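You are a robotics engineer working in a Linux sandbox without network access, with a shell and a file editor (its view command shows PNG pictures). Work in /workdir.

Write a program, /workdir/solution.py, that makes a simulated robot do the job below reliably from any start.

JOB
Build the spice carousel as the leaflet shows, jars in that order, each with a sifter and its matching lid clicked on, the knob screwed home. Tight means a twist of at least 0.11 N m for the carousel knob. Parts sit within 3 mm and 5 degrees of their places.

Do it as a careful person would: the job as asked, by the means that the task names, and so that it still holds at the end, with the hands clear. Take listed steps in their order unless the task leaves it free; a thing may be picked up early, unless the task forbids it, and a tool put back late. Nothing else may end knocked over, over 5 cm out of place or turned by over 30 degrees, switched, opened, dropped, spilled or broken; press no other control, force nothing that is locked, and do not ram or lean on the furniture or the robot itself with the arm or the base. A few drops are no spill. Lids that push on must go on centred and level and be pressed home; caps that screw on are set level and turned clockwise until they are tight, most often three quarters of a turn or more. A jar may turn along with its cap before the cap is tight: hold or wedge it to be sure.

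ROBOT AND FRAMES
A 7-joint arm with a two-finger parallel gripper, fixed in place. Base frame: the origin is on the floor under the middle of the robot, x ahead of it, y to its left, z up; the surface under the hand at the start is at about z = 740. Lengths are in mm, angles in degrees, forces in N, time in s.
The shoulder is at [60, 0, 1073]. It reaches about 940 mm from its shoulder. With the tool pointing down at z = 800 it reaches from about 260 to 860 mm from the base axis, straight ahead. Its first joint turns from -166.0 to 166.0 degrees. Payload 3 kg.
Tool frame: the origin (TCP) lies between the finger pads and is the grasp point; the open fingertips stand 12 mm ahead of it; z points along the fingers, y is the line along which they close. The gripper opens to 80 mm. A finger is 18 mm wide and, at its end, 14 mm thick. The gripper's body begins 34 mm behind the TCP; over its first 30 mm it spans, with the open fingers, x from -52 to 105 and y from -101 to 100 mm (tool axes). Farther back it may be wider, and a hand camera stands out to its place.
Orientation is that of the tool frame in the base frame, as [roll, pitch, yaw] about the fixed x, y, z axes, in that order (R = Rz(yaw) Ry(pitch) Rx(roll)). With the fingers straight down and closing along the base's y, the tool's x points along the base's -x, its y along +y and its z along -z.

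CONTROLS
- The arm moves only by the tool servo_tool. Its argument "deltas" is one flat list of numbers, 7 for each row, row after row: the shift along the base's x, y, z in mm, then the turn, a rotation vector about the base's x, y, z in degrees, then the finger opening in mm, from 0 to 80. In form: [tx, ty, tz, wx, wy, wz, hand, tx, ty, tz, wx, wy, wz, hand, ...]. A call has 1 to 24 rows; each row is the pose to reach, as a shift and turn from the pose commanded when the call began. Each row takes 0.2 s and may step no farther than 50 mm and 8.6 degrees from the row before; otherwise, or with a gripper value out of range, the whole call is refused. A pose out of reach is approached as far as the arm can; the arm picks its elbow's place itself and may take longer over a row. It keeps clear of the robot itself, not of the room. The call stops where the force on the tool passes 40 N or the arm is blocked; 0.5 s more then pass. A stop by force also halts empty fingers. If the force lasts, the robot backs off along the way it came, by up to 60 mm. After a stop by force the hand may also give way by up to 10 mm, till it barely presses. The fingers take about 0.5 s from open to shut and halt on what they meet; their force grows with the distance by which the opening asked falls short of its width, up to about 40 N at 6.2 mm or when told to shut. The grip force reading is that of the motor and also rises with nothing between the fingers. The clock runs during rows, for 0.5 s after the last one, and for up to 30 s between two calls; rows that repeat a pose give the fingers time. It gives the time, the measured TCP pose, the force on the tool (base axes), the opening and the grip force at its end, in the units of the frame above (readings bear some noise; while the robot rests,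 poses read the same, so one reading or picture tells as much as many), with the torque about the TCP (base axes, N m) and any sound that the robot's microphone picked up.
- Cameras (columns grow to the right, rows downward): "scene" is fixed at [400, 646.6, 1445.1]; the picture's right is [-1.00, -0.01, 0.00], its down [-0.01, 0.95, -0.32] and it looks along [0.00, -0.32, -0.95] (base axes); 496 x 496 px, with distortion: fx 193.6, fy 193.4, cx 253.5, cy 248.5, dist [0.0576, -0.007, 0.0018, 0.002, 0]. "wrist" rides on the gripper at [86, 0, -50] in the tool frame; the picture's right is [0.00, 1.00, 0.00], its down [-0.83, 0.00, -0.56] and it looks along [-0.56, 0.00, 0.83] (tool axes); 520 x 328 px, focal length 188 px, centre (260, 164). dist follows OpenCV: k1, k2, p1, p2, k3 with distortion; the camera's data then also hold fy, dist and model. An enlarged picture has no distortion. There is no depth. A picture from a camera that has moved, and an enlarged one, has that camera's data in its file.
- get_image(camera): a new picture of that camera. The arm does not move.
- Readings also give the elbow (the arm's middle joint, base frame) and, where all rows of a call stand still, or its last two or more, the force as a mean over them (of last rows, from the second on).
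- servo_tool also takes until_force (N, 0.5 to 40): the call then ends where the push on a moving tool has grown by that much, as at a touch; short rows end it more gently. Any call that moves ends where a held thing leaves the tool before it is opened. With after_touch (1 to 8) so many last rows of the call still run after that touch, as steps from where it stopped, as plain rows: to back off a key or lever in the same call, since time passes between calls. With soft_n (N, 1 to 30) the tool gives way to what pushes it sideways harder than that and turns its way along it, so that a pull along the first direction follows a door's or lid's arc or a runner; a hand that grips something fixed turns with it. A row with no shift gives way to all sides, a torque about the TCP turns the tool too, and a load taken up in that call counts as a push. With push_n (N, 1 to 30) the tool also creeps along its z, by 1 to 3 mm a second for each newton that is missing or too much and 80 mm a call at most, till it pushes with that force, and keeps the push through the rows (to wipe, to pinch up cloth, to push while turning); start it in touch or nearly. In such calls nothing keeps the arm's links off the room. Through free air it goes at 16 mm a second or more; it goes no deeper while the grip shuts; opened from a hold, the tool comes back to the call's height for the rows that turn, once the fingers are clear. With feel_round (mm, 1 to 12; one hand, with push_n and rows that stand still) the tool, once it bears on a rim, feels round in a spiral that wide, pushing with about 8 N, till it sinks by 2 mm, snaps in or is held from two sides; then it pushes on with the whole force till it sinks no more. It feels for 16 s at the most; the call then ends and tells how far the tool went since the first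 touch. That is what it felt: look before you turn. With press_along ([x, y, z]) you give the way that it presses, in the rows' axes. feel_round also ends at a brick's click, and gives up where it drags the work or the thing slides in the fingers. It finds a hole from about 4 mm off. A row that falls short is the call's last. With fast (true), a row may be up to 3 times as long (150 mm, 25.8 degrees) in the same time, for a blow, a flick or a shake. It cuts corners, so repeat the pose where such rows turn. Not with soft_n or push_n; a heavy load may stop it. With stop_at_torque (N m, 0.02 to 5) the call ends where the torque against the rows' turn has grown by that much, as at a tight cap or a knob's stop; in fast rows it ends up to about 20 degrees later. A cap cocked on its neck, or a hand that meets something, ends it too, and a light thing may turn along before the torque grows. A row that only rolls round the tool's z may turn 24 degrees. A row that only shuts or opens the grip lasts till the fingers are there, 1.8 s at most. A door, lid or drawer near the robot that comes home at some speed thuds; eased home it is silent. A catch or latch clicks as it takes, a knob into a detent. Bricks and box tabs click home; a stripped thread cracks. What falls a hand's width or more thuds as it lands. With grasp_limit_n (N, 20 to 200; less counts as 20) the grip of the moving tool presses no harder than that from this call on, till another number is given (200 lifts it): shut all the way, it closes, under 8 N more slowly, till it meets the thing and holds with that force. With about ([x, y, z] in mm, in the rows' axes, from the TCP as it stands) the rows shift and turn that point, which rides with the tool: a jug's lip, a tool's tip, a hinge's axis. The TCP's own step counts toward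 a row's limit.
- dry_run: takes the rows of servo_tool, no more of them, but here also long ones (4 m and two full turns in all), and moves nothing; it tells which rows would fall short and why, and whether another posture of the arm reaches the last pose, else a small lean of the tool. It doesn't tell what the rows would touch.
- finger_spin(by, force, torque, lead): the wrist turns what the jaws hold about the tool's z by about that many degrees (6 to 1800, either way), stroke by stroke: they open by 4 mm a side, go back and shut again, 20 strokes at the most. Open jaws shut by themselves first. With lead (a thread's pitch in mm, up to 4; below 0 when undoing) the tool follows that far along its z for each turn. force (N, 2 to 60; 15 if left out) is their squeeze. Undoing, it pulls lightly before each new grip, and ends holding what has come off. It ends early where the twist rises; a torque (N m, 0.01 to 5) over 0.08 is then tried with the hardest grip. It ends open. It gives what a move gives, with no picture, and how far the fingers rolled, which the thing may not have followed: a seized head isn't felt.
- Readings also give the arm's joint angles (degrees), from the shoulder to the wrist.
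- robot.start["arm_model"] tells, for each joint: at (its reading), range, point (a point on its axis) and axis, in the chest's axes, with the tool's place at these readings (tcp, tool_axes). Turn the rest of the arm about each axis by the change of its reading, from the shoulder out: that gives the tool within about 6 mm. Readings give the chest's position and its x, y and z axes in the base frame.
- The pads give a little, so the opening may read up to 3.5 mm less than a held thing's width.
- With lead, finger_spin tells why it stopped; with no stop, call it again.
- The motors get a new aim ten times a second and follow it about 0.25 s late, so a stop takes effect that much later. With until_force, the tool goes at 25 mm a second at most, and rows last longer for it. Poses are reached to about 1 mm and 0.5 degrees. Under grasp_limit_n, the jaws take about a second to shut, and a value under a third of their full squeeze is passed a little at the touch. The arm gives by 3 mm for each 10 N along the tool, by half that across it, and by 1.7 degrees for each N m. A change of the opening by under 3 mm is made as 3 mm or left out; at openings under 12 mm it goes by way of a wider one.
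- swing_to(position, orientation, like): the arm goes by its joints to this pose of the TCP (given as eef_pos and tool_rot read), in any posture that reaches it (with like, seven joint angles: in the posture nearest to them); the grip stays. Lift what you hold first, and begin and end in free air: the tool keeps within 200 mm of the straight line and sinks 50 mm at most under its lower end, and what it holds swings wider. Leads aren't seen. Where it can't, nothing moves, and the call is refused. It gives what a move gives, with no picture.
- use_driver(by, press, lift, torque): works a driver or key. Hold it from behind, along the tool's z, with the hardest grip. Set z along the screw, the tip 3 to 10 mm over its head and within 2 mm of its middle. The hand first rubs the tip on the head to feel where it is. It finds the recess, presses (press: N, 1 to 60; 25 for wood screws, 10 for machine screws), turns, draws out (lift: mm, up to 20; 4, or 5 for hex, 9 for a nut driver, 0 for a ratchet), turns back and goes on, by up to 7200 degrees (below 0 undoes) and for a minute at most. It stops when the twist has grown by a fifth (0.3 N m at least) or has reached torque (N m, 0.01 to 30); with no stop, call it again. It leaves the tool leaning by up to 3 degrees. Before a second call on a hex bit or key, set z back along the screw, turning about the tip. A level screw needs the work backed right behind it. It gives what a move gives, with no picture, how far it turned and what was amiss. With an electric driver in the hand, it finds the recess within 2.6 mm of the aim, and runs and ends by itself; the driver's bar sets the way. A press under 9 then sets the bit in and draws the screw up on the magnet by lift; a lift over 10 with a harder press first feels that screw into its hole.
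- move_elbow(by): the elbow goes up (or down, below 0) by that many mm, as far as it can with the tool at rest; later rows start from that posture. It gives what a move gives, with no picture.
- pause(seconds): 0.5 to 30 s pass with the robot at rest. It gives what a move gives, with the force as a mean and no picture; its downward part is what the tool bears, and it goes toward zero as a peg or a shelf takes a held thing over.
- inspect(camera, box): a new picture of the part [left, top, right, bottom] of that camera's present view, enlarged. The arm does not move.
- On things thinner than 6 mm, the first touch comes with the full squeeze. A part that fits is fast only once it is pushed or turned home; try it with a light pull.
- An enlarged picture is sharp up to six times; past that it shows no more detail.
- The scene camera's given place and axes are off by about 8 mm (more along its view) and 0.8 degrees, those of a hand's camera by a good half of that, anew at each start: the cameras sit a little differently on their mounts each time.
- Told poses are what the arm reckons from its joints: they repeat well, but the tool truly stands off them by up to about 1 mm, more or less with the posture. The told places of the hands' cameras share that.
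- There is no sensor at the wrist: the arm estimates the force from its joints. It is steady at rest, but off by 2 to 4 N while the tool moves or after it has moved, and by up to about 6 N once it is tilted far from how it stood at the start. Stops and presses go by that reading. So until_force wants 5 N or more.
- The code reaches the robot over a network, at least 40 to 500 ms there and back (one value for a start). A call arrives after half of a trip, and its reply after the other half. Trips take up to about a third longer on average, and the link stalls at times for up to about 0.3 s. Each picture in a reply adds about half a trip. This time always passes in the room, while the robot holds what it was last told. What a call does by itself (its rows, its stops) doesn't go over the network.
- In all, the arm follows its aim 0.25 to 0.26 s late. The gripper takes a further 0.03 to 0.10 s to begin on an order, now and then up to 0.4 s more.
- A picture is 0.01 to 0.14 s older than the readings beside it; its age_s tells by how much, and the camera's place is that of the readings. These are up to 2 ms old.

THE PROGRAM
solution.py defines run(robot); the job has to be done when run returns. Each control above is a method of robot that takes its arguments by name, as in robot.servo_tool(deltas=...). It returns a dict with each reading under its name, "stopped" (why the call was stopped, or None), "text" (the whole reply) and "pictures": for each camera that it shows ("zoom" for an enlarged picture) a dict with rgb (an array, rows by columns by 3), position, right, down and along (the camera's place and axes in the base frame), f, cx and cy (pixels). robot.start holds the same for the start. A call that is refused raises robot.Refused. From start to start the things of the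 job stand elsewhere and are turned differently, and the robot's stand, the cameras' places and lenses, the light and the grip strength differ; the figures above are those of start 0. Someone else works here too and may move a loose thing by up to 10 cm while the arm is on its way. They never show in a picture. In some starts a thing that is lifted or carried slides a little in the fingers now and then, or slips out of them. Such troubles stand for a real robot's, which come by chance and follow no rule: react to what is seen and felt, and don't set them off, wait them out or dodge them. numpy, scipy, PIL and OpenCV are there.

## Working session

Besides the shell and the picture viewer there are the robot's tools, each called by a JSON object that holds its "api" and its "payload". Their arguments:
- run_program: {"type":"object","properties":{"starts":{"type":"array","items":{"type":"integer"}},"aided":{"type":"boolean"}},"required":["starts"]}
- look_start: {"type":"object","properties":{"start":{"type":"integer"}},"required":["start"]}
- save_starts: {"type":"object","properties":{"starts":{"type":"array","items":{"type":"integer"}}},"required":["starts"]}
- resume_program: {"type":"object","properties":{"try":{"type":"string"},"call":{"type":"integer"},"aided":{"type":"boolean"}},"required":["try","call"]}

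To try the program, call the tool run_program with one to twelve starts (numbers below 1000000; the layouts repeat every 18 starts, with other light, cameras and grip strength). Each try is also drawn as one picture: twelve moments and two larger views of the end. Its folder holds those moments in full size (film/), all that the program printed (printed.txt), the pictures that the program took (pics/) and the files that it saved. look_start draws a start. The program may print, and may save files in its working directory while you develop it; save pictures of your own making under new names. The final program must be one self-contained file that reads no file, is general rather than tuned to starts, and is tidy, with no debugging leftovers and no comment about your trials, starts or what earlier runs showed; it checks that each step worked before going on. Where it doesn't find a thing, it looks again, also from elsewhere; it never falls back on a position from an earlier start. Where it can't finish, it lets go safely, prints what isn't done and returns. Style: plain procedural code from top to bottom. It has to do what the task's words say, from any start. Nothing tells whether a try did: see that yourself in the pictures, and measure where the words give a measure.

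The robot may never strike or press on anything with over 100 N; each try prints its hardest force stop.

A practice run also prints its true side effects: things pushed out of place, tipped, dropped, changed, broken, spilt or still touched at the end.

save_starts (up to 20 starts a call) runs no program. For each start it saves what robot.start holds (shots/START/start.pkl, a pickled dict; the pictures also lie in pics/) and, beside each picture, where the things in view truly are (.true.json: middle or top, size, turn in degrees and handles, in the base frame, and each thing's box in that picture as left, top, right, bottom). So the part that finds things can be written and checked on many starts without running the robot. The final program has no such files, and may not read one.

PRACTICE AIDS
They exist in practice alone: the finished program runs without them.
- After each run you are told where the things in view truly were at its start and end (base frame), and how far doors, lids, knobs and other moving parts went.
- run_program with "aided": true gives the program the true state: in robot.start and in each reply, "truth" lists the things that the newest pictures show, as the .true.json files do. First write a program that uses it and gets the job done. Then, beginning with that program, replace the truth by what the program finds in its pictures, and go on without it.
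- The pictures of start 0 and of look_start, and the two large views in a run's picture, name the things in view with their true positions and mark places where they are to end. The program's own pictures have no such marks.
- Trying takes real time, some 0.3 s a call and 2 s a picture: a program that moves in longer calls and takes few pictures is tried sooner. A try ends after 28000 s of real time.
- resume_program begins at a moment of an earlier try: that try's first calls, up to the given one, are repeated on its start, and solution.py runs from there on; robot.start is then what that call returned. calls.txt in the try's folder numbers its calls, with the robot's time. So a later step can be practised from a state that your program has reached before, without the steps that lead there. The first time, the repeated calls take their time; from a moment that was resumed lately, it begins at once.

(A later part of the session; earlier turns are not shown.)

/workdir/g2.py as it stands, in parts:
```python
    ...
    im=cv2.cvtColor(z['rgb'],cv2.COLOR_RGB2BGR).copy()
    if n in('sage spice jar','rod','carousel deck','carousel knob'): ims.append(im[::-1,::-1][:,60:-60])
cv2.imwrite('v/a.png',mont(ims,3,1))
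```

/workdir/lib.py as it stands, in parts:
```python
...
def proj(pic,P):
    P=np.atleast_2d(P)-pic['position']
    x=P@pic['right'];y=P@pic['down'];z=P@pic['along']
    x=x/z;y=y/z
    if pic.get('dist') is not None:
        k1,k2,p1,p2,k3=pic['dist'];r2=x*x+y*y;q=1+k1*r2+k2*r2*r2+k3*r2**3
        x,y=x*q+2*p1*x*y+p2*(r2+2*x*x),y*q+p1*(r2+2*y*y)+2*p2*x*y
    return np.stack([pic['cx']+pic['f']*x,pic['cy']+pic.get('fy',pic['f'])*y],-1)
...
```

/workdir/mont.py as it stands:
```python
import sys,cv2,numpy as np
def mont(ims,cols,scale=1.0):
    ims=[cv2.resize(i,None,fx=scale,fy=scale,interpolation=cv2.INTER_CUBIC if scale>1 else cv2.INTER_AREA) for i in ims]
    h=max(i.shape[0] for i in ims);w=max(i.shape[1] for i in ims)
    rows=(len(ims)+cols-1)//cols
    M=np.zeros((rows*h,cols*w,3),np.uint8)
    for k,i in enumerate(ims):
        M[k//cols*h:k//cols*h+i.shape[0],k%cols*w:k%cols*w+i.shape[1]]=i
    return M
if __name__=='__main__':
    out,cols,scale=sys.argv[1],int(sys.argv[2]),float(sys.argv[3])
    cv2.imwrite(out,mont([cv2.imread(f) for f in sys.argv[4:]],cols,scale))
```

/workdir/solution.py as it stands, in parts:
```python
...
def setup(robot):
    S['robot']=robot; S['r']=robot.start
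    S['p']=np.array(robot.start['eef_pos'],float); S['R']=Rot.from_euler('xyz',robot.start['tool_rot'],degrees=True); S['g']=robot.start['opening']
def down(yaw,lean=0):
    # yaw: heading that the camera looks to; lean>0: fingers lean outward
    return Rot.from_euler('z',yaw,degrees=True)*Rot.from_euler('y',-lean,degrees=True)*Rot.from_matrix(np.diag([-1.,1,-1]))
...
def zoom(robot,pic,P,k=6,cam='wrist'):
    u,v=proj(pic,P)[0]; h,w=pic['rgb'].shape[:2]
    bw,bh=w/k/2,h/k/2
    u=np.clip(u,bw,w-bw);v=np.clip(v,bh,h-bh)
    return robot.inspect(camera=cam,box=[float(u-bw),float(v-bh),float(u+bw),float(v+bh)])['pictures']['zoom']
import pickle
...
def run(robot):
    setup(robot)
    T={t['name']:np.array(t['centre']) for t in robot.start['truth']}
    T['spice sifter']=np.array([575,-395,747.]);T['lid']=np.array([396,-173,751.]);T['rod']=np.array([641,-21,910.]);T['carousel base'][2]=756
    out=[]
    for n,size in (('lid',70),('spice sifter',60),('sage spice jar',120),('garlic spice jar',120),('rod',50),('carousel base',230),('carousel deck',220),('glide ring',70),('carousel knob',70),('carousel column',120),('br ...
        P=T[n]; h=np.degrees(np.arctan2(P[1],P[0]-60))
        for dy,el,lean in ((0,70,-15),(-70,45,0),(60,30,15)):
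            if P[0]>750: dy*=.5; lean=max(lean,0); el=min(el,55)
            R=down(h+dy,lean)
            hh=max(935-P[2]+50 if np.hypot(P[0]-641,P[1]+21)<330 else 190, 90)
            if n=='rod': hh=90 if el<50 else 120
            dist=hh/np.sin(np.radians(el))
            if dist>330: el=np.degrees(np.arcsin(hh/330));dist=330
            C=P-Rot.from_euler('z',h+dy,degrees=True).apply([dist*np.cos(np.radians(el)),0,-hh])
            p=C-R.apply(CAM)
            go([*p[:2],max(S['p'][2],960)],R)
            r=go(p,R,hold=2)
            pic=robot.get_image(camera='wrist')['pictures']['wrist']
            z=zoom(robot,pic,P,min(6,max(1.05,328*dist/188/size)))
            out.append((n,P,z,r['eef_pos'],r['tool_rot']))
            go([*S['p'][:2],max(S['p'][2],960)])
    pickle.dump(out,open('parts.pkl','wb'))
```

View /workdir/v/a.png

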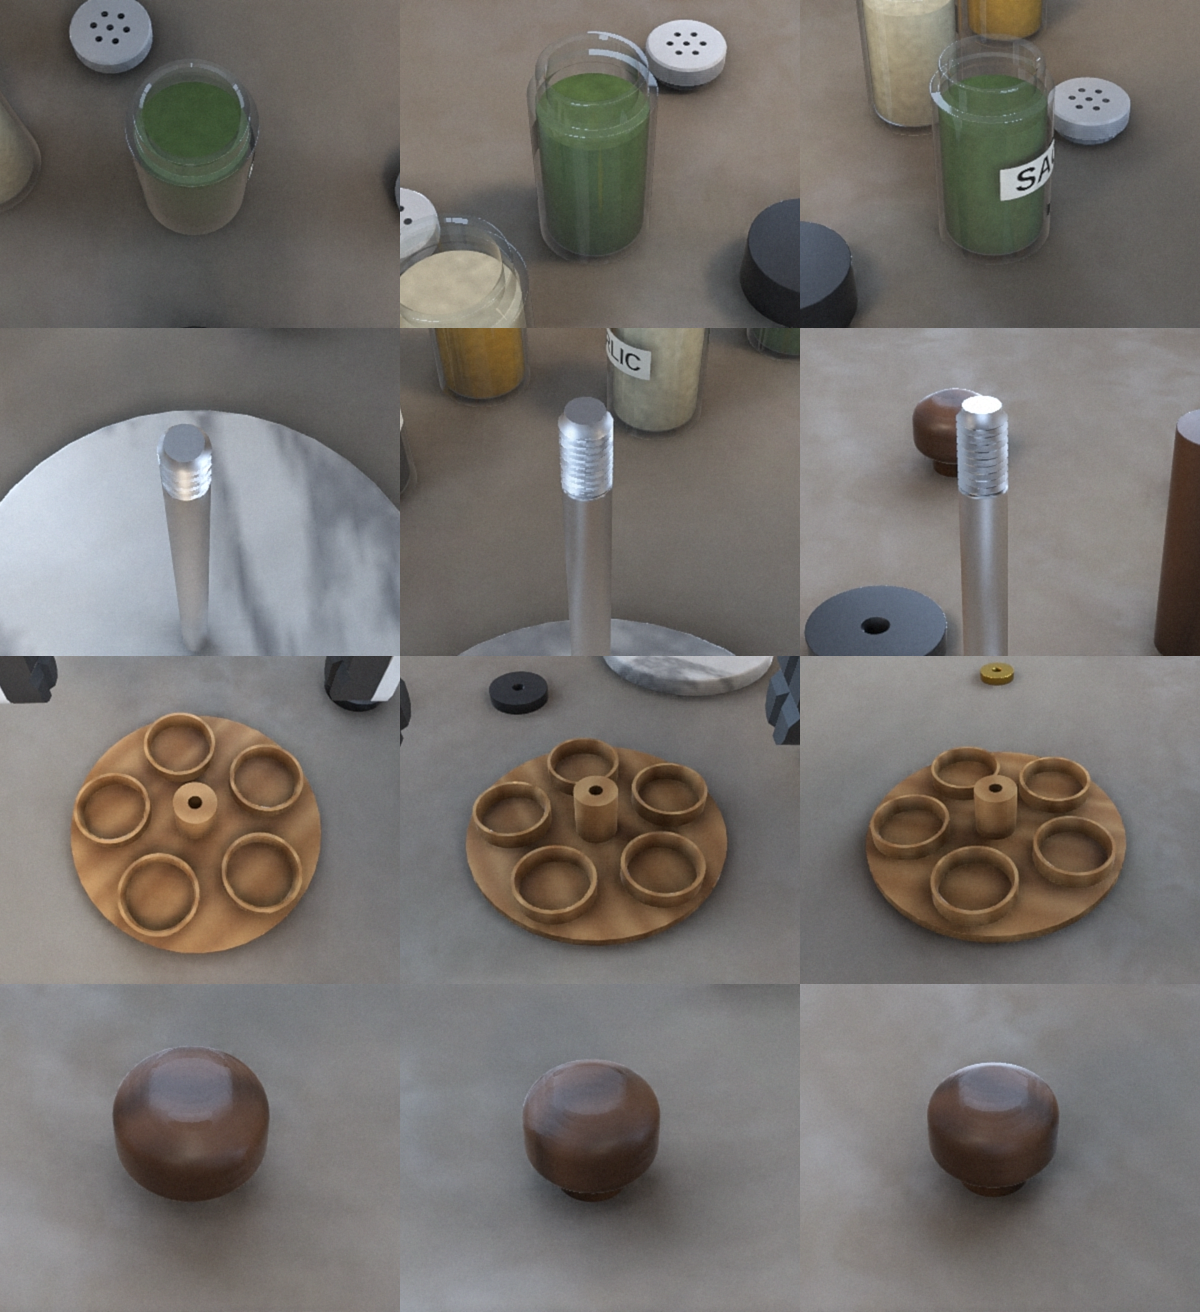

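```bash
cd /workdir; cat > meas.py <<'E'
import pickle,cv2,numpy as np,sys
from lib import *
from mont import mont
from scipy.optimize import least_squares
from scipy.ndimage import map_coordinates
D=pickle.load(open('runs/007_start1/parts.pkl','rb'))
def cam(z,c):
    M=np.stack([z['right'],z['down'],z['along']],1)
    u,_,vt=np.linalg.svd(M);M=u@vt
    M2=M@Rot.from_rotvec(c[3:6],degrees=True).as_matrix()
    o=dict(z);o['position']=z['position']+M@c[:3];o['right'],o['down'],o['along']=M2.T
    if len(c)>6:o['f']=z['f']*(1+c[6]/100)
    return o
A=np.linspace(0,2*np.pi,90,endpoint=False)
def circ(xy,r,h): return np.stack([xy[0]+r*np.cos(A),xy[1]+r*np.sin(A),np.full_like(A,h)],1)
def nrm(q):
    t=np.roll(q,-1,0)-np.roll(q,1,0);t/=np.linalg.norm(t,axis=1)[:,None];return np.stack([t[:,1],-t[:,0]],1)
for d in D: d[2]['im']=cv2.GaussianBlur(np.sqrt(d[2]['rgb'].astype(np.float32)),(0,0),1.)
def samp(im,q): 
    s=q.shape[:-1];q=(q.reshape(1,-1,2)-.5).astype(np.float32)
    return cv2.remap(im,q,None,cv2.INTER_LINEAR,borderMode=cv2.BORDER_REPLICATE).reshape(*s,3)
def edges(z,q,w):
    n=nrm(q);s=np.arange(-w,w+.1,.25)
    P=q[:,None]+n[:,None]*s[None,:,None]
    g=np.linalg.norm(samp(z['im'],P+n[:,None]*.7)-samp(z['im'],P-n[:,None]*.7),axis=-1)
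    k=g.argmax(1);return q+n*s[k][:,None],n,g.max(1)
def escore(z,q):
    n=nrm(q);return np.minimum(np.linalg.norm(samp(z['im'],q+n*.7)-samp(z['im'],q-n*.7),axis=-1),.8).mean()
C={'lid':[(22,762)],'glide ring':[(25,750),(5,750)],'brass carousel collar':[(17.5,749),(5,749)],'carousel column':[(14,828),(5,828)],'carousel deck':[(15,782),(5,782)],'rod':[(3,921)]}
if __name__=='__main__':
    names=list(C);P0={d[0]:d[1] for d in D}
    x=np.concatenate([np.zeros(7)]+[[*P0[n][:2]]+[r for r,h in C[n]] for n in names])
    def unpack(x):
        k=7;o={}
        for n in names:
            o[n]=(x[k:k+2],[(x[k+2+i],h) for i,(r,h) in enumerate(C[n])]);k+=2+len(C[n])
        return o
    for it,w in enumerate((0,5,3,2,2)):
        o=unpack(x);obs=[]
        for n,P,z,*_ in D:
            if n not in C: continue
            zc=cam(z,x[:7]);sh=np.zeros(2)
            if it==0:
                qs=[proj(zc,circ(o[n][0],r,h)) for r,h in o[n][1]]
                R=range(-44,45,2) if n!='rod' else range(-40,41,2)
                sh=np.array(max(((a,b) for a in R for b in R),key=lambda s:sum(escore(z,q+s) for q in qs)))
                if n=='rod':continue
            for i,(r,h) in enumerate(o[n][1]):
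                e,nn,g=edges(z,proj(zc,circ(o[n][0],r,h))+sh,w or 4)
                obs.append((n,i,z,e,nn,np.minimum(g,1)))
        def res(x,each=False):
            o=unpack(x);out=[x[:3]/8,x[3:6]/.8,x[6:7]/.5]
            for n,i,z,e,nn,g in obs:
                out.append(g*((proj(cam(z,x[:7]),circ(o[n][0],*o[n][1][i]))-e)*nn).sum(1))
            return out if each else np.concatenate(out)
        x=least_squares(res,x,loss='soft_l1',f_scale=.5).x
        print(np.round(x[:7],2),np.median(abs(res(x))))
    for n,v in unpack(x).items(): print(n,np.round(v[0],2),P0[n],np.round(v[1],2).tolist())
    print([round(float(np.median(abs(r))),2) for r in res(x,True)[3:]])
    np.save('cal1.npy',x[:7])
E
python3 meas.py
```

```text
[-2.93 -2.73 -1.9   0.36  0.13  0.53 -0.7 ] 0.38754039755343267
[-2.82 -2.71 -1.71  0.36  0.11  0.54 -0.73] 0.3533586786639387
[-2.83 -2.73 -1.6   0.36  0.12  0.55 -0.76] 0.29897281954506894
[-2.83 -2.73 -1.66  0.36  0.12  0.54 -0.75] 0.274712878075254
[-2.8  -2.71 -1.56  0.37  0.11  0.54 -0.77] 0.2644148887920911
lid [ 395.69 -173.47] [ 396. -173.  751.] [[22.29, 762.0]]
glide ring [696.23 146.97] [696. 147. 745.] [[25.91, 750.0], [5.28, 750.0]]
brass carousel collar [550.18 452.86] [550. 453. 744.] [[17.93, 749.0], [5.32, 749.0]]
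carousel column [796.37  85.41] [796.  86. 784.] [[13.85, 828.0], [5.3, 828.0]]
carousel deck [528.38 218.38] [529. 218. 761.] [[14.08, 782.0], [4.19, 782.0]]
rod [608.19  -6.69] [641. -21. 910.] [[-11.06, 921.0]]
[0.25, 0.48, 0.49, 0.09, 0.08, 0.07, 0.24, 0.23, 0.24, 0.25, 0.25, 0.26, 0.5, 0.47, 0.24, 0.76, 0.43, 0.26, 0.49, 0.76, 1.25, 0.52, 0.24, 0.49, 0.51, 0.27, 0.27, 0.28, 0.48, 0.99]
```

```bash
cd /workdir; sed -i "s/,'rod':\[(3,921)\]//" meas.py; python3 meas.py | tail -7; cat > meas2.py <<'E'
from meas import *
from scipy.optimize import minimize
from scipy.ndimage import maximum_filter
c=np.load('cal1.npy')
def views(n): return [cam(z,c) for m,P,z,*_ in D if m==n]
def sc(V,xy,r,h,part=None):
    s=0
    for z in V:
        P=circ(xy,r,h);q=proj(z,P);n=nrm(q)
        g=np.minimum(np.linalg.norm(samp(z['im'],q+n*.7)-samp(z['im'],q-n*.7),axis=-1),.6)
        if part:
            d=z['position'][:2]-xy;d/=np.linalg.norm(d);m=part*((P[:,:2]-xy)@d)>.2*r;g=g[m]
        s+=g.mean()
    return s/len(V)
def peaks(n,xy,rs,hs,k=6,fit=None):
    V=views(n);xy=np.array(xy,float)
    if fit:
        best=max(((sc(V,xy+[a,b],r,h),a,b,r,h) for a in(-.5,0,.5) for b in(-.5,0,.5) for r in fit[0] for h in fit[1]))
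        o=minimize(lambda x:-sc(V,x[:2],x[2],x[3]),[xy[0]+best[1],xy[1]+best[2],best[3],best[4]],method='Nelder-Mead',options=dict(initial_simplex=np.array([xy[0]+best[1],xy[1]+best[2],best[3],best[4]])+np.vstack([np.zeros(4),np.eye(4)*.3])));xy=o.x[:2];print(n,'fit',o.x.round(2))
    for part in (None,1,-1):
        M=np.array([[sc(V,xy,r,h,part) for r in rs] for h in hs])
        pk=np.argwhere((M==maximum_filter(M,5)));pk=sorted(pk,key=lambda p:-M[tuple(p)])[:k]
        print(n,{None:'all',1:'near',-1:'far'}[part],[(round(float(rs[j]),1),round(float(hs[i]-740),1),round(float(M[i,j]),2)) for i,j in pk])
ar=np.arange
if __name__=='__main__':
    peaks('lid',[395.69,-173.47],ar(20,24,.2),ar(738,765,.4),3)
    peaks('spice sifter',[575,-395],ar(12,20,.2),ar(738,757,.3),5,fit=(ar(17,19,.3),ar(753,756,.5)))
    peaks('garlic spice jar',[681,-235],ar(14,23,.3),ar(738,820,.5),9,fit=(ar(17,21,.3),ar(790,805,.7)))
    peaks('sage spice jar',[630,-309],ar(14,23,.3),ar(738,820,.5),9,fit=(ar(17,21,.3),ar(790,805,.7)))
    peaks('carousel base',[641,-21],ar(80,86,.3),ar(738,762,.5),4,fit=(ar(82,85,.5),ar(752,760,.7)))
    peaks('rod',[641,-21],ar(2,5,.1),ar(900,923,.2),4,fit=(ar(2.4,3.4,.2),ar(920,922,.5)))
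    peaks('carousel deck',[528.38,218.38],ar(84,90,.3),ar(738,752,.4),3)
    peaks('carousel deck',[528.38,218.38],ar(3,16,.2),ar(778,785,.3),3)
    peaks('carousel knob',[791,248],ar(7,20,.3),ar(738,776,.5),6)
E
python3 meas2.py
```

```text
[-2.85 -2.74 -1.67  0.36  0.12  0.54 -0.75] 0.34249349131802503
lid [ 395.67 -173.48] [ 396. -173.  751.] [[22.29, 762.0]]
glide ring [696.22 146.96] [696. 147. 745.] [[25.91, 750.0], [5.28, 750.0]]
brass carousel collar [550.17 452.86] [550. 453. 744.] [[17.94, 749.0], [5.31, 749.0]]
carousel column [796.37  85.41] [796.  86. 784.] [[13.85, 828.0], [5.3, 828.0]]
carousel deck [528.37 218.37] [529. 218. 761.] [[14.09, 782.0], [4.18, 782.0]]
[0.24, 0.5, 0.47, 0.24, 0.24, 0.25, 0.25, 0.26, 0.26, 0.52, 0.5, 0.25, 0.78, 0.44, 0.26, 0.46, 0.75, 1.24, 0.52, 0.25, 0.52, 0.5, 0.26, 0.26, 0.27, 0.5, 1.0]
lid all [(22.2, 22.0, 0.59), (22.4, -0.0, 0.34), (22.6, 14.8, 0.17)]
lid near [(22.4, 22.4, 0.58), (22.4, 0.4, 0.57), (20.2, 14.0, 0.19)]
lid far [(22.2, 22.0, 0.59), (23.8, 0.8, 0.11), (23.8, 4.0, 0.1)]
spice sifter fit [ 574.49 -395.69   18.46  754.07]
spice sifter all [(18.4, 14.2, 0.6), (18.6, 6.7, 0.38), (15.0, 1.6, 0.28), (17.0, 0.7, 0.26), (16.2, -1.4, 0.24)]
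spice sifter near [(18.6, 14.5, 0.6), (18.4, 6.4, 0.59), (18.8, 16.3, 0.46), (15.0, 1.3, 0.46), (16.2, 2.8, 0.45)]
spice sifter far [(18.6, 13.9, 0.6), (18.0, 14.2, 0.6), (18.2, 14.2, 0.6), (18.4, 14.2, 0.6), (18.0, 14.5, 0.6)]
garlic spice jar fit [ 680.4  -235.24   19.23  799.98]
garlic spice jar all [(19.1, 60.0, 0.53), (18.2, 78.5, 0.42), (18.5, 68.5, 0.42), (21.8, 68.5, 0.42), (15.2, 77.5, 0.4), (20.0, 65.5, 0.39), (16.4, 78.5, 0.38), (22.1, 58.0, 0.33), (17.3, 64.5, 0.32)]
garlic spice jar near [(19.7, 60.5, 0.48), (15.2, 77.5, 0.45), (21.8, 67.5, 0.43), (19.7, 65.0, 0.42), (22.1, 8.0, 0.42), (20.3, 67.0, 0.42), (19.1, 4.0, 0.41), (17.9, 67.5, 0.4), (18.8, 79.0, 0.4)]
garlic spice jar far [(19.1, 60.0, 0.57), (18.5, 78.0, 0.45), (21.8, 68.5, 0.43), (19.1, 76.5, 0.42), (18.8, 68.0, 0.42), (22.7, 57.5, 0.42), (16.4, 79.5, 0.39), (17.3, 71.5, 0.39), (15.5, 68.5, 0.38)]
sage spice jar fit [ 629.72 -308.53   19.22  800.01]
sage spice jar all [(15.5, 77.0, 0.43), (19.1, 60.0, 0.42), (22.1, 68.0, 0.42), (17.9, 78.5, 0.42), (18.5, 68.5, 0.41), (19.7, 65.0, 0.38), (20.9, 66.5, 0.37), (17.3, 76.5, 0.37), (21.5, 71.5, 0.33)]
sage spice jar near [(21.8, 67.5, 0.45), (19.7, 65.0, 0.43), (15.5, 77.0, 0.43), (22.4, 4.0, 0.42), (18.2, 79.5, 0.42), (21.8, 0.0, 0.38), (18.8, 69.0, 0.38), (22.7, 7.5, 0.37), (21.5, 71.5, 0.36)]
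sage spice jar far [(18.8, 60.5, 0.5), (15.2, 77.5, 0.45), (18.5, 68.5, 0.44), (17.9, 78.5, 0.44), (17.9, 71.0, 0.43), (17.0, 69.5, 0.42), (16.1, 79.5, 0.4), (21.8, 68.0, 0.4), (19.1, 76.0, 0.38)]
carousel base fit [641.51 -21.    84.   756.9 ]
carousel base all [(83.9, 16.5, 0.58), (85.7, 7.5, 0.38), (85.7, 0.5, 0.3), (85.1, -1.5, 0.3)]
carousel base near [(84.5, 17.5, 0.59), (85.1, 6.0, 0.58), (85.7, -0.5, 0.49)]
carousel base far [(82.1, 18.5, 0.58), (85.7, 5.5, 0.17), (85.7, 3.5, 0.16), (80.3, 9.5, 0.15)]
rod fit [640.49 -21.45   3.   921.7 ]
rod all [(3.0, 181.8, 0.56), (4.1, 168.0, 0.45), (4.1, 168.6, 0.45), (4.0, 172.0, 0.43)]
rod near [(3.9, 167.8, 0.56), (2.8, 181.4, 0.54), (4.2, 168.8, 0.54), (3.6, 182.0, 0.51)]
rod far [(3.0, 181.8, 0.58), (2.0, 164.6, 0.43), (2.0, 165.2, 0.43), (2.3, 167.0, 0.42)]
carousel deck all [(89.4, 7.6, 0.59), (86.4, 2.0, 0.35), (85.2, -0.0, 0.34)]
carousel deck near [(89.4, 2.8, 0.6), (89.4, 7.6, 0.58), (85.5, 0.8, 0.35)]
carousel deck far [(88.8, 7.6, 0.6), (87.9, 0.8, 0.4), (89.1, -2.0, 0.39)]
carousel deck all [(3.8, 40.4, 0.6), (4.0, 40.4, 0.6), (4.2, 40.4, 0.6)]
carousel deck near [(3.0, 39.5, 0.6), (3.2, 39.5, 0.6), (3.0, 39.8, 0.6)]
carousel deck far [(5.2, 39.2, 0.6), (4.8, 39.5, 0.6), (5.0, 39.5, 0.6)]
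carousel knob all [(10.0, 34.0, 0.45), (19.0, 26.0, 0.45), (18.4, 12.0, 0.38), (10.0, -1.5, 0.31), (12.7, 2.5, 0.28), (19.3, 18.5, 0.26)]
carousel knob near [(18.4, 12.0, 0.56), (10.3, -1.0, 0.51), (10.3, 34.0, 0.48), (8.5, 32.0, 0.46), (7.6, 31.0, 0.46), (19.9, 28.5, 0.35)]
carousel knob far [(19.0, 26.0, 0.54), (17.5, 29.0, 0.49), (16.0, 30.5, 0.47), (10.3, 34.0, 0.43), (19.9, 21.5, 0.26), (19.9, 6.5, 0.23)]
```

```bash
cd /workdir; cat > meas3.py <<'E'
from meas2 import *
V=views('carousel deck');xy=np.array([528.38,218.38])
def s5(x):
    t=0
    for k in range(5):
        a=np.radians(x[0]+72*k);c=x[5:7]+x[1]*np.array([np.cos(a),np.sin(a)])
        t+=sc(V,c,x[2],x[4])+sc(V,c,x[3],x[4])
    return t/10
import meas2
def sc(V,xy,r,h,part=None):
    s=0
    for z in V:
        q=proj(z,circ(xy,r,h));n=nrm(q)
        s+=np.sqrt(np.linalg.norm(samp(z['im'],q+n*.7)-samp(z['im'],q-n*.7),axis=-1)).mean()
    return s/len(V)
b=max((s5(np.array([a,R,23.5,26.5,h,*xy])),a,R,h) for a in ar(0,72,1.5) for R in (57,58.5,60,61.5) for h in (758,760,762))
print(b)
x0=np.array([b[1],b[2],23.5,26.5,b[3],*xy])
o=minimize(lambda x:-s5(x),x0,method='Nelder-Mead',options=dict(initial_simplex=x0+np.vstack([np.zeros(7),np.eye(7)*.5]),maxfev=3000));print(o.x.round(2),o.fun)
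xy=o.x[5:7]
def f2(V,xy,r,h):
    x0=np.array([r,h],float)
    o=minimize(lambda x:-sc(V,xy,*x),x0,method='Nelder-Mead',options=dict(initial_simplex=x0+np.vstack([np.zeros(2),np.eye(2)*.3])));return o.x.round(2)-[0,740],round(o.fun,2)
print('hub',f2(V,xy,14,781.5),f2(V,xy,4.3,781.5),'plate',f2(V,xy,89,747.7))
V=views('carousel base');print(f2(V,[641.,-21.2],84,757),f2(V,[641.,-21.2],85,756))
ims=[]
for n,pts in (('carousel base',[641-60,-21-60,750]),('carousel deck',[528,218,782]),('spice sifter',[575,-395,747]),('carousel column',[796,85,828])):
    z=views(n)[2];u,v=proj(z,pts)[0].astype(int);k=45 if n!='spice sifter' else 120
    ims.append(cv2.resize(z['rgb'][v-k:v+k,u-k:u+k,::-1][::-1,::-1],(300,300),interpolation=cv2.INTER_CUBIC))
cv2.imwrite('v/a.png',mont(ims,4))
E
python3 meas3.py
```

```text
(np.float32(1.2382435), np.float64(36.0), 58.5, 760)
[ 36.32  58.08  23.49  26.27 760.16 528.32 218.44] -1.2930800914764404
hub (array([14.08, 42.12]), np.float64(-1.37)) (array([ 4.2 , 42.24]), np.float64(-2.19)) plate (array([88.96,  7.91]), np.float64(-1.03))
(array([84.12, 16.53]), np.float64(-1.38)) (array([84.12, 16.53]), np.float64(-1.38))
```

View /workdir/v/a.png

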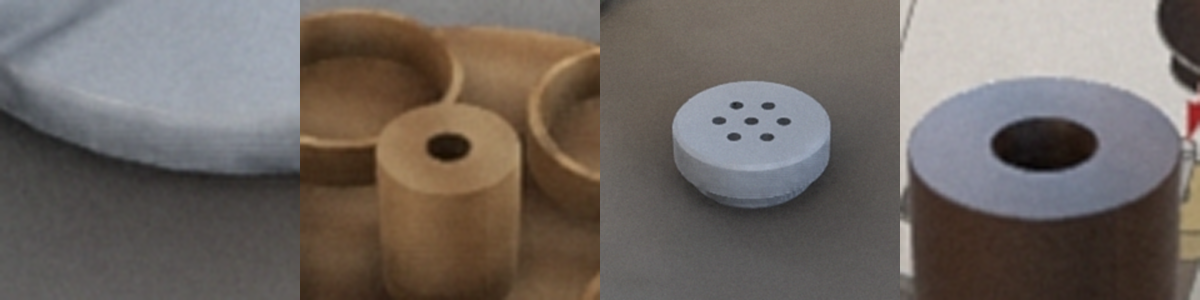

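```bash
cd /workdir
cat > main.py <<'E'
"""Builds the spice carousel: glide ring, deck, jars, sifters, lids, column, collar, knob."""
import cv2
import numpy as np
from scipy.optimize import least_squares
from scipy.spatial.transform import Rotation

TABLE = 740.0
SHOULDER = np.array([60.0, 0.0, 1073.0])
UP = np.array([0.0, 0.0, 1.0])
CLEAR = TABLE + 200

# Counter-clockwise from above, as on the leaflet.
SPICES = ("sage", "paprika", "turmeric", "garlic", "pepper")

# Every part is round: (radius, height above its foot) in mm. "rims" are circles that show from
# above, "hulls" are convex profiles, top to bottom, whose outline shows.
SHAPES = {
    "base": dict(rims=[], hulls=[[(83, 17.5), (85, 15.5), (85, 4)], [(3, 181.5), (4, 180), (4, 18)]]),
    "rod": dict(rims=[(3, 181.5)], hulls=[[(3, 181.5), (4, 180), (4, 166)]]),
    "ring": dict(rims=[(5.3, 10), (26, 10)], hulls=[[(26, 10), (26, 0)]]),
    "deck": dict(rims=[(4.2, 42), (14, 42)], hulls=[[(89, 8), (89, 2.5)]]),
    "jar": dict(rims=[(19.2, 60), (18.3, 78.2), (15.4, 77.5), (21.9, 68), (18.5, 68.3)],
                hulls=[[(22, 67), (22, 0)], [(19.2, 60), (19.2, 4)]]),
    "sifter": dict(rims=[(1.6, 15), (18.3, 14.5)], hulls=[[(18, 15), (18.5, 14.2), (18.5, 6.5)]]),
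    "lid": dict(rims=[(22.2, 22)], hulls=[[(22.3, 22), (22.3, 0)]]),
    "column": dict(rims=[(5.3, 88), (13.9, 88)], hulls=[[(13.9, 88), (13.9, 0)]]),
    "collar": dict(rims=[(5.3, 9), (18, 9)], hulls=[[(18, 9), (18, 0)]]),
    "knob": dict(rims=[], hulls=[[(10, 34), (16, 30.7), (19, 26), (19, 14), (18.4, 12)]]),
}
POCKET_CIRCLE, POCKET_RIMS = 58.0, [(23.5, 20.1), (26.3, 20.1)]
RADIUS = dict(base=85, rod=4, ring=26, deck=89, jar=22, sifter=18.5, lid=22.3, column=14, collar=18, knob=19)
HEIGHT = dict(base=181.5, rod=181.5, ring=10, deck=42, jar=78, sifter=15, lid=22, column=88, collar=9, knob=34)
# Width between the pads, and height of the grasp point above the foot.
WIDTH = dict(ring=52, deck=28, jar=44, sifter=37, lid=44.6, column=28, collar=36, knob=38)
HOLD = dict(ring=13, deck=36, jar=58, sifter=17, lid=17, column=82, collar=13, knob=22)

arm = {}


class Trouble(Exception):
    """A step didn't work."""


def shape_of(name):
    return name.split()[-1]


def heading(point):
    return np.degrees(np.arctan2(point[1] - SHOULDER[1], point[0] - SHOULDER[0]))


def reach(point):
    return np.hypot(point[0] - SHOULDER[0], point[1] - SHOULDER[1])


def level(angle):
    return np.array([np.cos(np.radians(angle)), np.sin(np.radians(angle)), 0.0])


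def at_height(point, z):
    return np.array([point[0], point[1], z], float)


def polar(angle, radius, z):
    return at_height(SHOULDER + radius * level(angle), z)


# ---------------------------------------------------------------- moving

def attitude(yaw, lean):
    """Tool axes with the camera looking toward yaw; a positive lean swings the camera side up."""
    return Rotation.from_euler("yz", [lean, yaw], degrees=True).as_matrix() @ np.diag([-1.0, 1.0, -1.0])


def take(reply):
    arm["reply"] = reply
    arm["tcp"] = np.array(reply["eef_pos"], float)
    arm["axes"] = Rotation.from_euler("xyz", reply["tool_rot"], degrees=True).as_matrix()
    return reply


def rows_to(poses):
    rows = []
    for tcp, yaw, lean in poses:
        turn = Rotation.from_matrix(attitude(yaw, lean) @ arm["axes"].T).as_rotvec(degrees=True)
        rows += [*(tcp - arm["tcp"]), *turn, arm["grip"]]
    return [float(v) for v in rows]


def between(start, goal, step=42.0):
    """Poses from start to goal, swinging round the shoulder."""
    a, b = (np.array([heading(p), reach(p), p[2], yaw, lean]) for p, yaw, lean in (start, goal))
    change = np.abs(b - a)
    length = np.linalg.norm([np.radians(change[0]) * max(a[1], b[1]), change[1], change[2]])
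    count = int(max(1, np.ceil(length / step), np.ceil(np.hypot(change[3], change[4]) / 7.8)))
    return [(polar(*c[:3]), c[3], c[4]) for c in np.linspace(a, b, count + 1)[1:]]


def follow(robot, *goals):
    """Moves through free air along poses (tcp, yaw, lean)."""
    poses, last = [], (arm["tcp"], arm["yaw"], arm["lean"])
    for goal in goals:
        poses += between(last, goal)
        last = goal
    poses.append(last)
    for first in range(0, len(poses), 20):
        chunk = poses[first:first + 20]
        reply = take(robot.servo_tool(deltas=rows_to(chunk)))
        arm["yaw"], arm["lean"] = chunk[-1][1:]
        if reply["stopped"] or np.linalg.norm(arm["tcp"] - chunk[-1][0]) > 12:
            raise Trouble(f"the arm didn't get through: {reply['stopped']}")


def travel(robot, tcp, yaw, lean, hanging=15.0):
    """Goes up, across above everything on the table, and down."""
    z = CLEAR + hanging
    if np.linalg.norm((tcp - arm["tcp"])[:2]) < 15 and abs(yaw - arm["yaw"]) + abs(lean - arm["lean"]) < 10:
        return follow(robot, (tcp, yaw, lean))
    goals = [(at_height(arm["tcp"], z), arm["yaw"], arm["lean"])] if arm["tcp"][2] < z - 1 else []
    if tcp[2] < z - 1:
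        goals.append((at_height(tcp, z), yaw, lean))
    follow(robot, *goals, (tcp, yaw, lean))


def shift(robot, by, step=40.0, rest=1, **options):
    """A straight move from where the tool is."""
    by = np.asarray(by, float)
    count = int(np.clip(np.ceil(np.linalg.norm(by) / step), 1, 24 - rest))
    parts = [*np.linspace(0, 1, count + 1)[1:], *[1.0] * rest]
    rows = [float(v) for part in parts for v in (*(by * part), 0, 0, 0, arm["grip"])]
    return take(robot.servo_tool(deltas=rows, **options))


def set_grip(robot, opening, **options):
    arm["grip"] = float(np.clip(opening, 0, 80))
    return shift(robot, np.zeros(3), rest=2, **options)


# ---------------------------------------------------------------- seeing

def make_view(picture):
    smooth = cv2.GaussianBlur(np.sqrt(picture["rgb"].astype(np.float32)), (0, 0), 0.9)
    gx, gy = (cv2.Sobel(smooth, cv2.CV_32F, *order, scale=0.125) for order in ((1, 0), (0, 1)))
    xx, yy, xy = (gx * gx).sum(2), (gy * gy).sum(2), (gx * gy).sum(2)
    grain = max(float(np.percentile(xx + yy, 30)), 2e-4)
    field = np.dstack([xx - yy, 2 * xy]) / (xx + yy + 12 * grain)[..., None]
    axes = Rotation.from_matrix(np.column_stack([picture[k] for k in ("right", "down", "along")])).as_matrix()
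    return dict(rgb=picture["rgb"], smooth=smooth, field=field.astype(np.float32), grain=np.sqrt(grain),
                place=np.array(picture["position"], float), axes=axes, f=picture["f"],
                centre=np.array([picture["cx"], picture["cy"]]),
                tcp=arm["tcp"], tool=arm["axes"], opening=arm["reply"]["opening"])


def camera_of(view, error=None):
    """Place, axes and focal length, corrected by the error of the camera's mount."""
    error = arm["camera error"] if error is None else error
    axes = view["axes"] @ Rotation.from_rotvec(error[3:6], degrees=True).as_matrix()
    return view["place"] + view["axes"] @ error[:3], axes, view["f"] * (1 + error[6] / 100)


def project(view, points, error=None):
    place, axes, f = camera_of(view, error)
    local = (points - place) @ axes
    return view["centre"] + f * local[..., :2] / np.maximum(local[..., 2:], 1.0)


def sample(image, pixels):
    grid = (pixels - 0.5).astype(np.float32)
    rows = grid.reshape(-1, grid.shape[-2], 2)
    values = cv2.remap(image, rows, None, cv2.INTER_LINEAR, borderMode=cv2.BORDER_REPLICATE)
    return values.reshape(*grid.shape[:-1], -1)


def in_sight(view, points):
    """Which points lie in the picture and not behind a finger."""
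    pixels = project(view, points)
    seen = ((pixels > 3) & (pixels < np.array(view["rgb"].shape[1::-1]) - 3)).all(-1)
    eye = (camera_of(view)[0] - view["tcp"]) @ view["tool"]
    local = (points - view["tcp"]) @ view["tool"]
    for side in (-10.0, 0.0, 10.0):
        part = (eye[0] - side) / np.where(np.abs(eye[0] - local[..., 0]) > 1e-3, eye[0] - local[..., 0], 1e-3)
        hit = eye + part[..., None] * (local - eye)
        out = np.abs(hit[..., 1]) - view["opening"] / 2 - np.clip(-hit[..., 2] - 12, 0, 12) * 0.5
        seen &= ~((part > 0) & (part < 1.1) & (hit[..., 2] < 13) & (out > -1.5) & (out < 24))
    return seen


def look(robot, points=None):
    """A picture of the hand's camera, enlarged on the points if they are given."""
    if points is None:
        return make_view(robot.get_image(camera="wrist")["pictures"]["wrist"])
    place, axes = arm["mount"]
    whole = dict(arm["lens"], place=arm["tcp"] + arm["axes"] @ place, axes=arm["axes"] @ axes)
    pixels = project(whole, points)
    low, high = np.clip(pixels.min(0), 0, whole["size"]), np.clip(pixels.max(0), 0, whole["size"])
    half = np.clip(((high - low) / whole["size"]).max(), 1 / 6, 1) * whole["size"] / 2
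    if half[0] > 0.48 * whole["size"][0]:
        return look(robot)
    middle = np.clip((low + high) / 2, half, whole["size"] - half)
    box = [float(v) for v in (*(middle - half), *(middle + half))]
    return make_view(robot.inspect(camera="wrist", box=box)["pictures"]["zoom"])


def circle(count):
    angles = np.linspace(0, 2 * np.pi, count, endpoint=False)
    return np.column_stack([np.cos(angles), np.sin(angles), np.zeros(count)])


def bounds(shape, foot, margin):
    ring = circle(12) * (RADIUS[shape] + margin)
    low = 160 if shape == "rod" else 0
    return foot + np.vstack([ring + UP * low, ring + UP * (HEIGHT[shape] + 3)])


def outline(shape, eye):
    """Points and tangents of the edges that a part shows to an eye, in the part's own frame."""
    points, tangents = [], []
    rims = [(np.zeros(3), r, z) for r, z in SHAPES[shape]["rims"]]
    if shape == "deck":
        rims += [(POCKET_CIRCLE * c, r, z) for c in circle(5) for r, z in POCKET_RIMS]
    for middle, r, z in rims:
        ring = circle(int(12 + 1.5 * r))
        points.append(middle + r * ring + UP * z)
        tangents.append(np.cross(UP, ring))
    for hull in SHAPES[shape]["hulls"]:
        steps = np.diff(hull, axis=0)
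        normals = np.vstack([(0, 1), np.column_stack([-steps[:, 1], steps[:, 0]]), (0, -1)])
        for k, (r, z) in enumerate(hull):
            ring = circle(int(20 + 1.5 * r))
            ray = eye - r * ring - UP * z
            above, below = ((ray * (n[0] * ring + n[1] * UP)).sum(1) > 0 for n in normals[k:k + 2])
            points.append((r * ring + UP * z)[above != below])
            tangents.append(np.cross(UP, ring)[above != below])
        for (r, z), (dr, dz), n in zip(hull, steps, normals[1:]):
            cosine = (n[0] * r - n[1] * (eye[2] - z)) / (n[0] * np.hypot(*eye[:2]) + 1e-9)
            if abs(cosine) < 1:
                slant = np.hypot(*eye[:2]) / np.linalg.norm(eye - UP * z)
                count = int(np.clip(np.hypot(dr, dz) * slant / 2, 1, 16))
                parts = (np.arange(count)[:, None] + 0.5) / count
                for sign in (-1, 1):
                    out = level(np.degrees(np.arctan2(eye[1], eye[0]) + sign * np.arccos(cosine)))
                    points.append((r + parts * dr) * out + (z + parts * dz) * UP)
                    tangents.append(np.tile(dr * out + dz * UP, (count, 1)) / np.hypot(dr, dz))
    return np.vstack(points), np.vstack(tangents)


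def turn_of(pose):
    """A pose is the foot's x, y, z, the tip about x and y, and the spin about the part's own axis."""
    return (Rotation.from_rotvec([pose[3], pose[4], 0], degrees=True)
            * Rotation.from_euler("z", pose[5], degrees=True)).as_matrix()


def upright(foot, spin=0.0):
    return np.array([*foot, 0.0, 0.0, spin])


def edges_of(view, shape, pose):
    """The part's edge points in sight: in its own frame, in the picture, and their normals there."""
    turn = turn_of(pose)
    own, tangents = outline(shape, (camera_of(view)[0] - pose[:3]) @ turn)
    points = own @ turn.T + pose[:3]
    pixels = project(view, points)
    along = project(view, points + 0.1 * tangents @ turn.T) - pixels
    normals = along[:, ::-1] * (1, -1) / (np.linalg.norm(along, axis=1)[:, None] + 1e-9)
    seen = in_sight(view, points)
    return own[seen], pixels[seen], normals[seen]


def agreement(view, pixels, normals):
    """For each point, from -1 to 1: is there an edge that runs the expected way?"""
    doubled = np.stack([normals[..., 0] ** 2 - normals[..., 1] ** 2, 2 * normals[..., 0] * normals[..., 1]], -1)
    return (sample(view["field"], pixels) * doubled).sum(-1)


def match(view, shape, pose):
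    _, pixels, normals = edges_of(view, shape, pose)
    return float(agreement(view, pixels, normals).mean()) if len(pixels) > 12 else 0.0


def scan(view, shape, pose, span, step, directions=np.eye(3)[:2]):
    """The best match among poses shifted on a grid, and its score."""
    own, _, normals = edges_of(view, shape, pose)
    if len(own) < 12:
        return pose, 0.0
    ticks = np.arange(-np.ceil(span / step), np.ceil(span / step) + 1) * step
    shifts = np.stack(np.meshgrid(ticks, ticks), -1).reshape(-1, 2) @ directions
    pixels = project(view, own @ turn_of(pose).T + pose[:3] + shifts[:, None])
    scores = agreement(view, pixels, normals).mean(1)
    best = scores.argmax()
    return pose + np.r_[shifts[best], 0, 0, 0], float(scores[best])


def nearest_edges(view, shape, pose, window):
    """Pairs each edge point of the part with the strongest step across it."""
    own, pixels, normals = edges_of(view, shape, pose)
    if len(own) < 12:
        return own, pixels, normals, np.zeros(len(own))
    offsets = np.arange(-window - 0.75, window + 0.76, 0.125)
    profile = sample(view["smooth"], pixels[:, None] + normals[:, None] * offsets[:, None])
    steps, offsets = np.linalg.norm(profile[:, 12:] - profile[:, :-12], axis=2) / 1.5, offsets[6:-6]
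    best = steps.argmax(1)
    near = np.clip(steps - 0.85 * steps.max(1)[:, None], 0, None) * (np.abs(offsets - offsets[best][:, None]) < 1.5)
    found = pixels + normals * ((near * offsets).sum(1) / (near.sum(1) + 1e-9))[:, None]
    weights = steps.max(1) / (steps.max(1) + 5 * view["grain"]) * np.clip(agreement(view, found, normals), 0, 1)
    return own, found, normals, weights * (np.abs(offsets[best]) < window - 0.1)


def misses(view, pose, pairs, error=None):
    own, found, normals, weights = pairs
    return weights * ((project(view, own @ turn_of(pose).T + pose[:3], error) - found) * normals).sum(1)


def refine(views, shape, pose, slack, windows=(3, 2, 1.5)):
    """Fits the pose to the edges; slack says how far each of its numbers is expected to be off."""
    slack = np.array(slack, float)
    free, first = slack > 0, pose.copy()

    def moved(change):
        result = first.copy()
        result[free] += change
        return result

    change = np.zeros(free.sum())
    for window in windows:
        pairs = [nearest_edges(view, shape, moved(change), window) for view in views]
        change = least_squares(
            lambda c: np.concatenate([c / slack[free]] + [misses(v, moved(c), p) for v, p in zip(views, pairs)]),
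            change, loss="soft_l1", f_scale=0.3, max_nfev=12).x
    return moved(change)


def pixel_size(view, point):
    return np.linalg.norm(point - view["place"]) / view["f"]


def locate(view, shape, pose, span):
    """Finds an upright part whose height is known, within span of a guess."""
    size = pixel_size(view, pose[:3] + UP * HEIGHT[shape])
    spins = pose[5] + np.arange(-36, 36, 3.0) if shape == "deck" else [pose[5]]
    step = max(1.5 * size, span / 40)
    pose = max((scan(view, shape, np.r_[pose[:5], spin], span, step) for spin in spins), key=lambda r: r[1])[0]
    pose = scan(view, shape, pose, 2 * step, 0.6 * size)[0]
    pose = refine([view], shape, pose, [20, 20, 0, 0, 0, 10 * (shape == "deck")])
    return pose, match(view, shape, pose)


def calibrate(robot, things):
    """Measures the error of the camera's mount on the deck, seen from several sides."""
    pose, views = things["deck"], []
    for turn, lean, height in ((0, 15, 330), (-80, 0, 250), (80, 25, 230), (170, 35, 260), (170, 10, 330)):
        yaw = heading(pose) + turn
        axes = attitude(yaw, lean)
        eye = at_height(pose, TABLE + height + 60) - level(yaw) * (height + 60) * np.tan(np.radians(30 - lean))
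        tcp = eye - axes @ arm["mount"][0]
        tcp = polar(heading(tcp), np.clip(reach(tcp), 330, 700), max(tcp[2], CLEAR + 15))
        travel(robot, tcp, yaw, lean)
        view = look(robot, bounds("deck", pose[:3], 25))
        found, score = locate(view, "deck", pose, 22)
        print("calib view", found.round(1), round(score, 2))
        views.append((view, found))
    poses = [found for _, found in views]
    pose = poses[-1].copy()
    pose[:2] = np.mean(poses, axis=0)[:2]
    for window in (2, 2.5, 1.5):
        pairs = [nearest_edges(view, "deck", p, window) for (view, _), p in zip(views, poses)]
        for k, p in enumerate(poses):
            fifths = np.round((p[5] - pose[5]) / 72) * 72
            pairs[k] = (pairs[k][0] @ turn_of(upright(np.zeros(3), fifths)).T, *pairs[k][1:])

        def residuals(x):
            placed = upright([x[7], x[8], TABLE], x[9])
            return np.concatenate([x[:7] / (4, 4, 4, 0.5, 0.5, 0.5, 0.5)]
                                  + [misses(v, placed, p, x[:7]) for (v, _), p in zip(views, pairs)])

        x = least_squares(residuals, np.r_[arm["camera error"], pose[[0, 1, 5]]], loss="soft_l1", f_scale=0.3).x
        arm["camera error"], pose = x[:7], upright([x[7], x[8], TABLE], x[9])
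        poses = [pose] * len(views)
    print("calib", x.round(2), [round(match(v, "deck", pose), 2) for v, _ in views],
          [(locate(v, "deck", pose, 3)[0] - pose)[:2].round(2).tolist() for v, _ in views])
    things["deck"] = pose


def begin(robot):
    take(robot.start)
    picture = robot.start["pictures"]["wrist"]
    view = make_view(picture)
    arm["mount"] = (view["place"] - arm["tcp"]) @ arm["axes"], arm["axes"].T @ view["axes"]
    arm["lens"] = dict(f=view["f"], centre=view["centre"], size=np.array(picture["rgb"].shape[1::-1], float))
    arm["camera error"] = np.zeros(7)
    arm["grip"], arm["lean"] = 80.0, 0.0
    arm["yaw"] = np.degrees(np.arctan2(-arm["axes"][0, 1], arm["axes"][1, 1]))
E
cat > exp1.py <<'E'

import pickle
def note(tag):
    r=arm['reply']
    print(tag,{k:r[k] for k in r if k not in('text','pictures','truth','chest position','chest axes','elbow','joint angles','arm_model') and 'joints allow' not in k})
def truth_things(robot):
    out={};n=0
    for t in robot.start['truth']:
        w=t['name'].split();k=w[-1]
        if k in('jar',):k=w[0]+' jar'
        if k=='sifter': n+=1;k=f'{n} sifter'
        out[k]=upright([*t['centre'][:2],TABLE])
    return out
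def held(robot,shape,foot):
    pose=upright(foot)
    v=look(robot,bounds(shape,foot,8))
    p,s=scan(v,shape,pose,6,.3)
    p=refine([v],shape,p,[5,5,3,3,3,0],(5,3,2,1.5))
    print('held',shape,(p-pose).round(2),round(match(v,shape,p),2))
    return p
def pick(robot,things,name,yaw,lean,hold=None):
    shape=shape_of(name);pose=things[name];hold=hold or HOLD[shape]
    arm['grip']=80.
    travel(robot,pose[:3]+UP*(hold+90),yaw,lean)
    v=look(robot,bounds(shape,pose[:3],15));pose,s=locate(v,shape,pose,12);print(name,pose.round(2),round(s,2))
    arm['grip']=min(80,WIDTH[shape]+(14 if shape!='deck' else 12))
    follow(robot,(pose[:3]+UP*(hold+30),yaw,lean))
    shift(robot,pose[:3]+UP*hold-arm['tcp'],until_force=8);note('down')
    set_grip(robot,0);note('shut')
    off=pose[:3]-arm['tcp']
    shift(robot,UP*40);note('lift')
    return off,pose
def run(robot):
    begin(robot)
    things=truth_things(robot)
    calibrate(robot,things)
    for name,hold,depth in(('ring',16,100),('deck',37,100)):
        off,pose=pick(robot,things,name,heading(things[name])+180,40,hold)
        base=things['base'];yaw=heading(base)+180
        travel(robot,base[:3]+UP*(181.5+25+hold)+level(yaw)*(RADIUS[name]+30),yaw,40,hold)
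        foot=arm['tcp']-UP*hold
        if name=='deck':
            v=look(robot,bounds(name,foot,8));print(locate(v,name,upright(foot),4))
            p=refine([v],name,locate(v,name,upright(foot),4)[0],[5,5,3,3,3,5]);print('held',(p[:3]-foot).round(2),p[3:].round(2),match(v,name,p))
        else: p=held(robot,name,foot)
        off=p[:3]-arm['tcp']
        v=look(robot,bounds('rod',base[:3],10));rod,s=locate(v,'rod',base,6);print('rod',rod.round(2),s)
        goal=rod[:3]+UP*(181.5+4)-off
        shift(robot,at_height(goal,arm['tcp'][2])-arm['tcp'])
        shift(robot,goal-arm['tcp']);shift(robot,goal-arm['tcp']);note('above');print(goal)
        shift(robot,-UP*16,step=2,until_force=6);note('in')
        if arm['reply']['stopped']:
            shift(robot,[0,0,0],rest=4,push_n=8,feel_round=3,press_along=[0,0,-1]);print(arm['reply']['text'])
        shift(robot,UP*(TABLE+181.5-depth-arm['tcp'][2]),step=6,until_force=8);note('deep')
        look(robot);robot.inspect(camera='scene',box=[270,140,380,250])
        set_grip(robot,WIDTH[name]+10);note('open')
        shift(robot,UP*130);note('up')
        look(robot)
E
cat main.py exp1.py > solution.py
```

```text
(no output)
```

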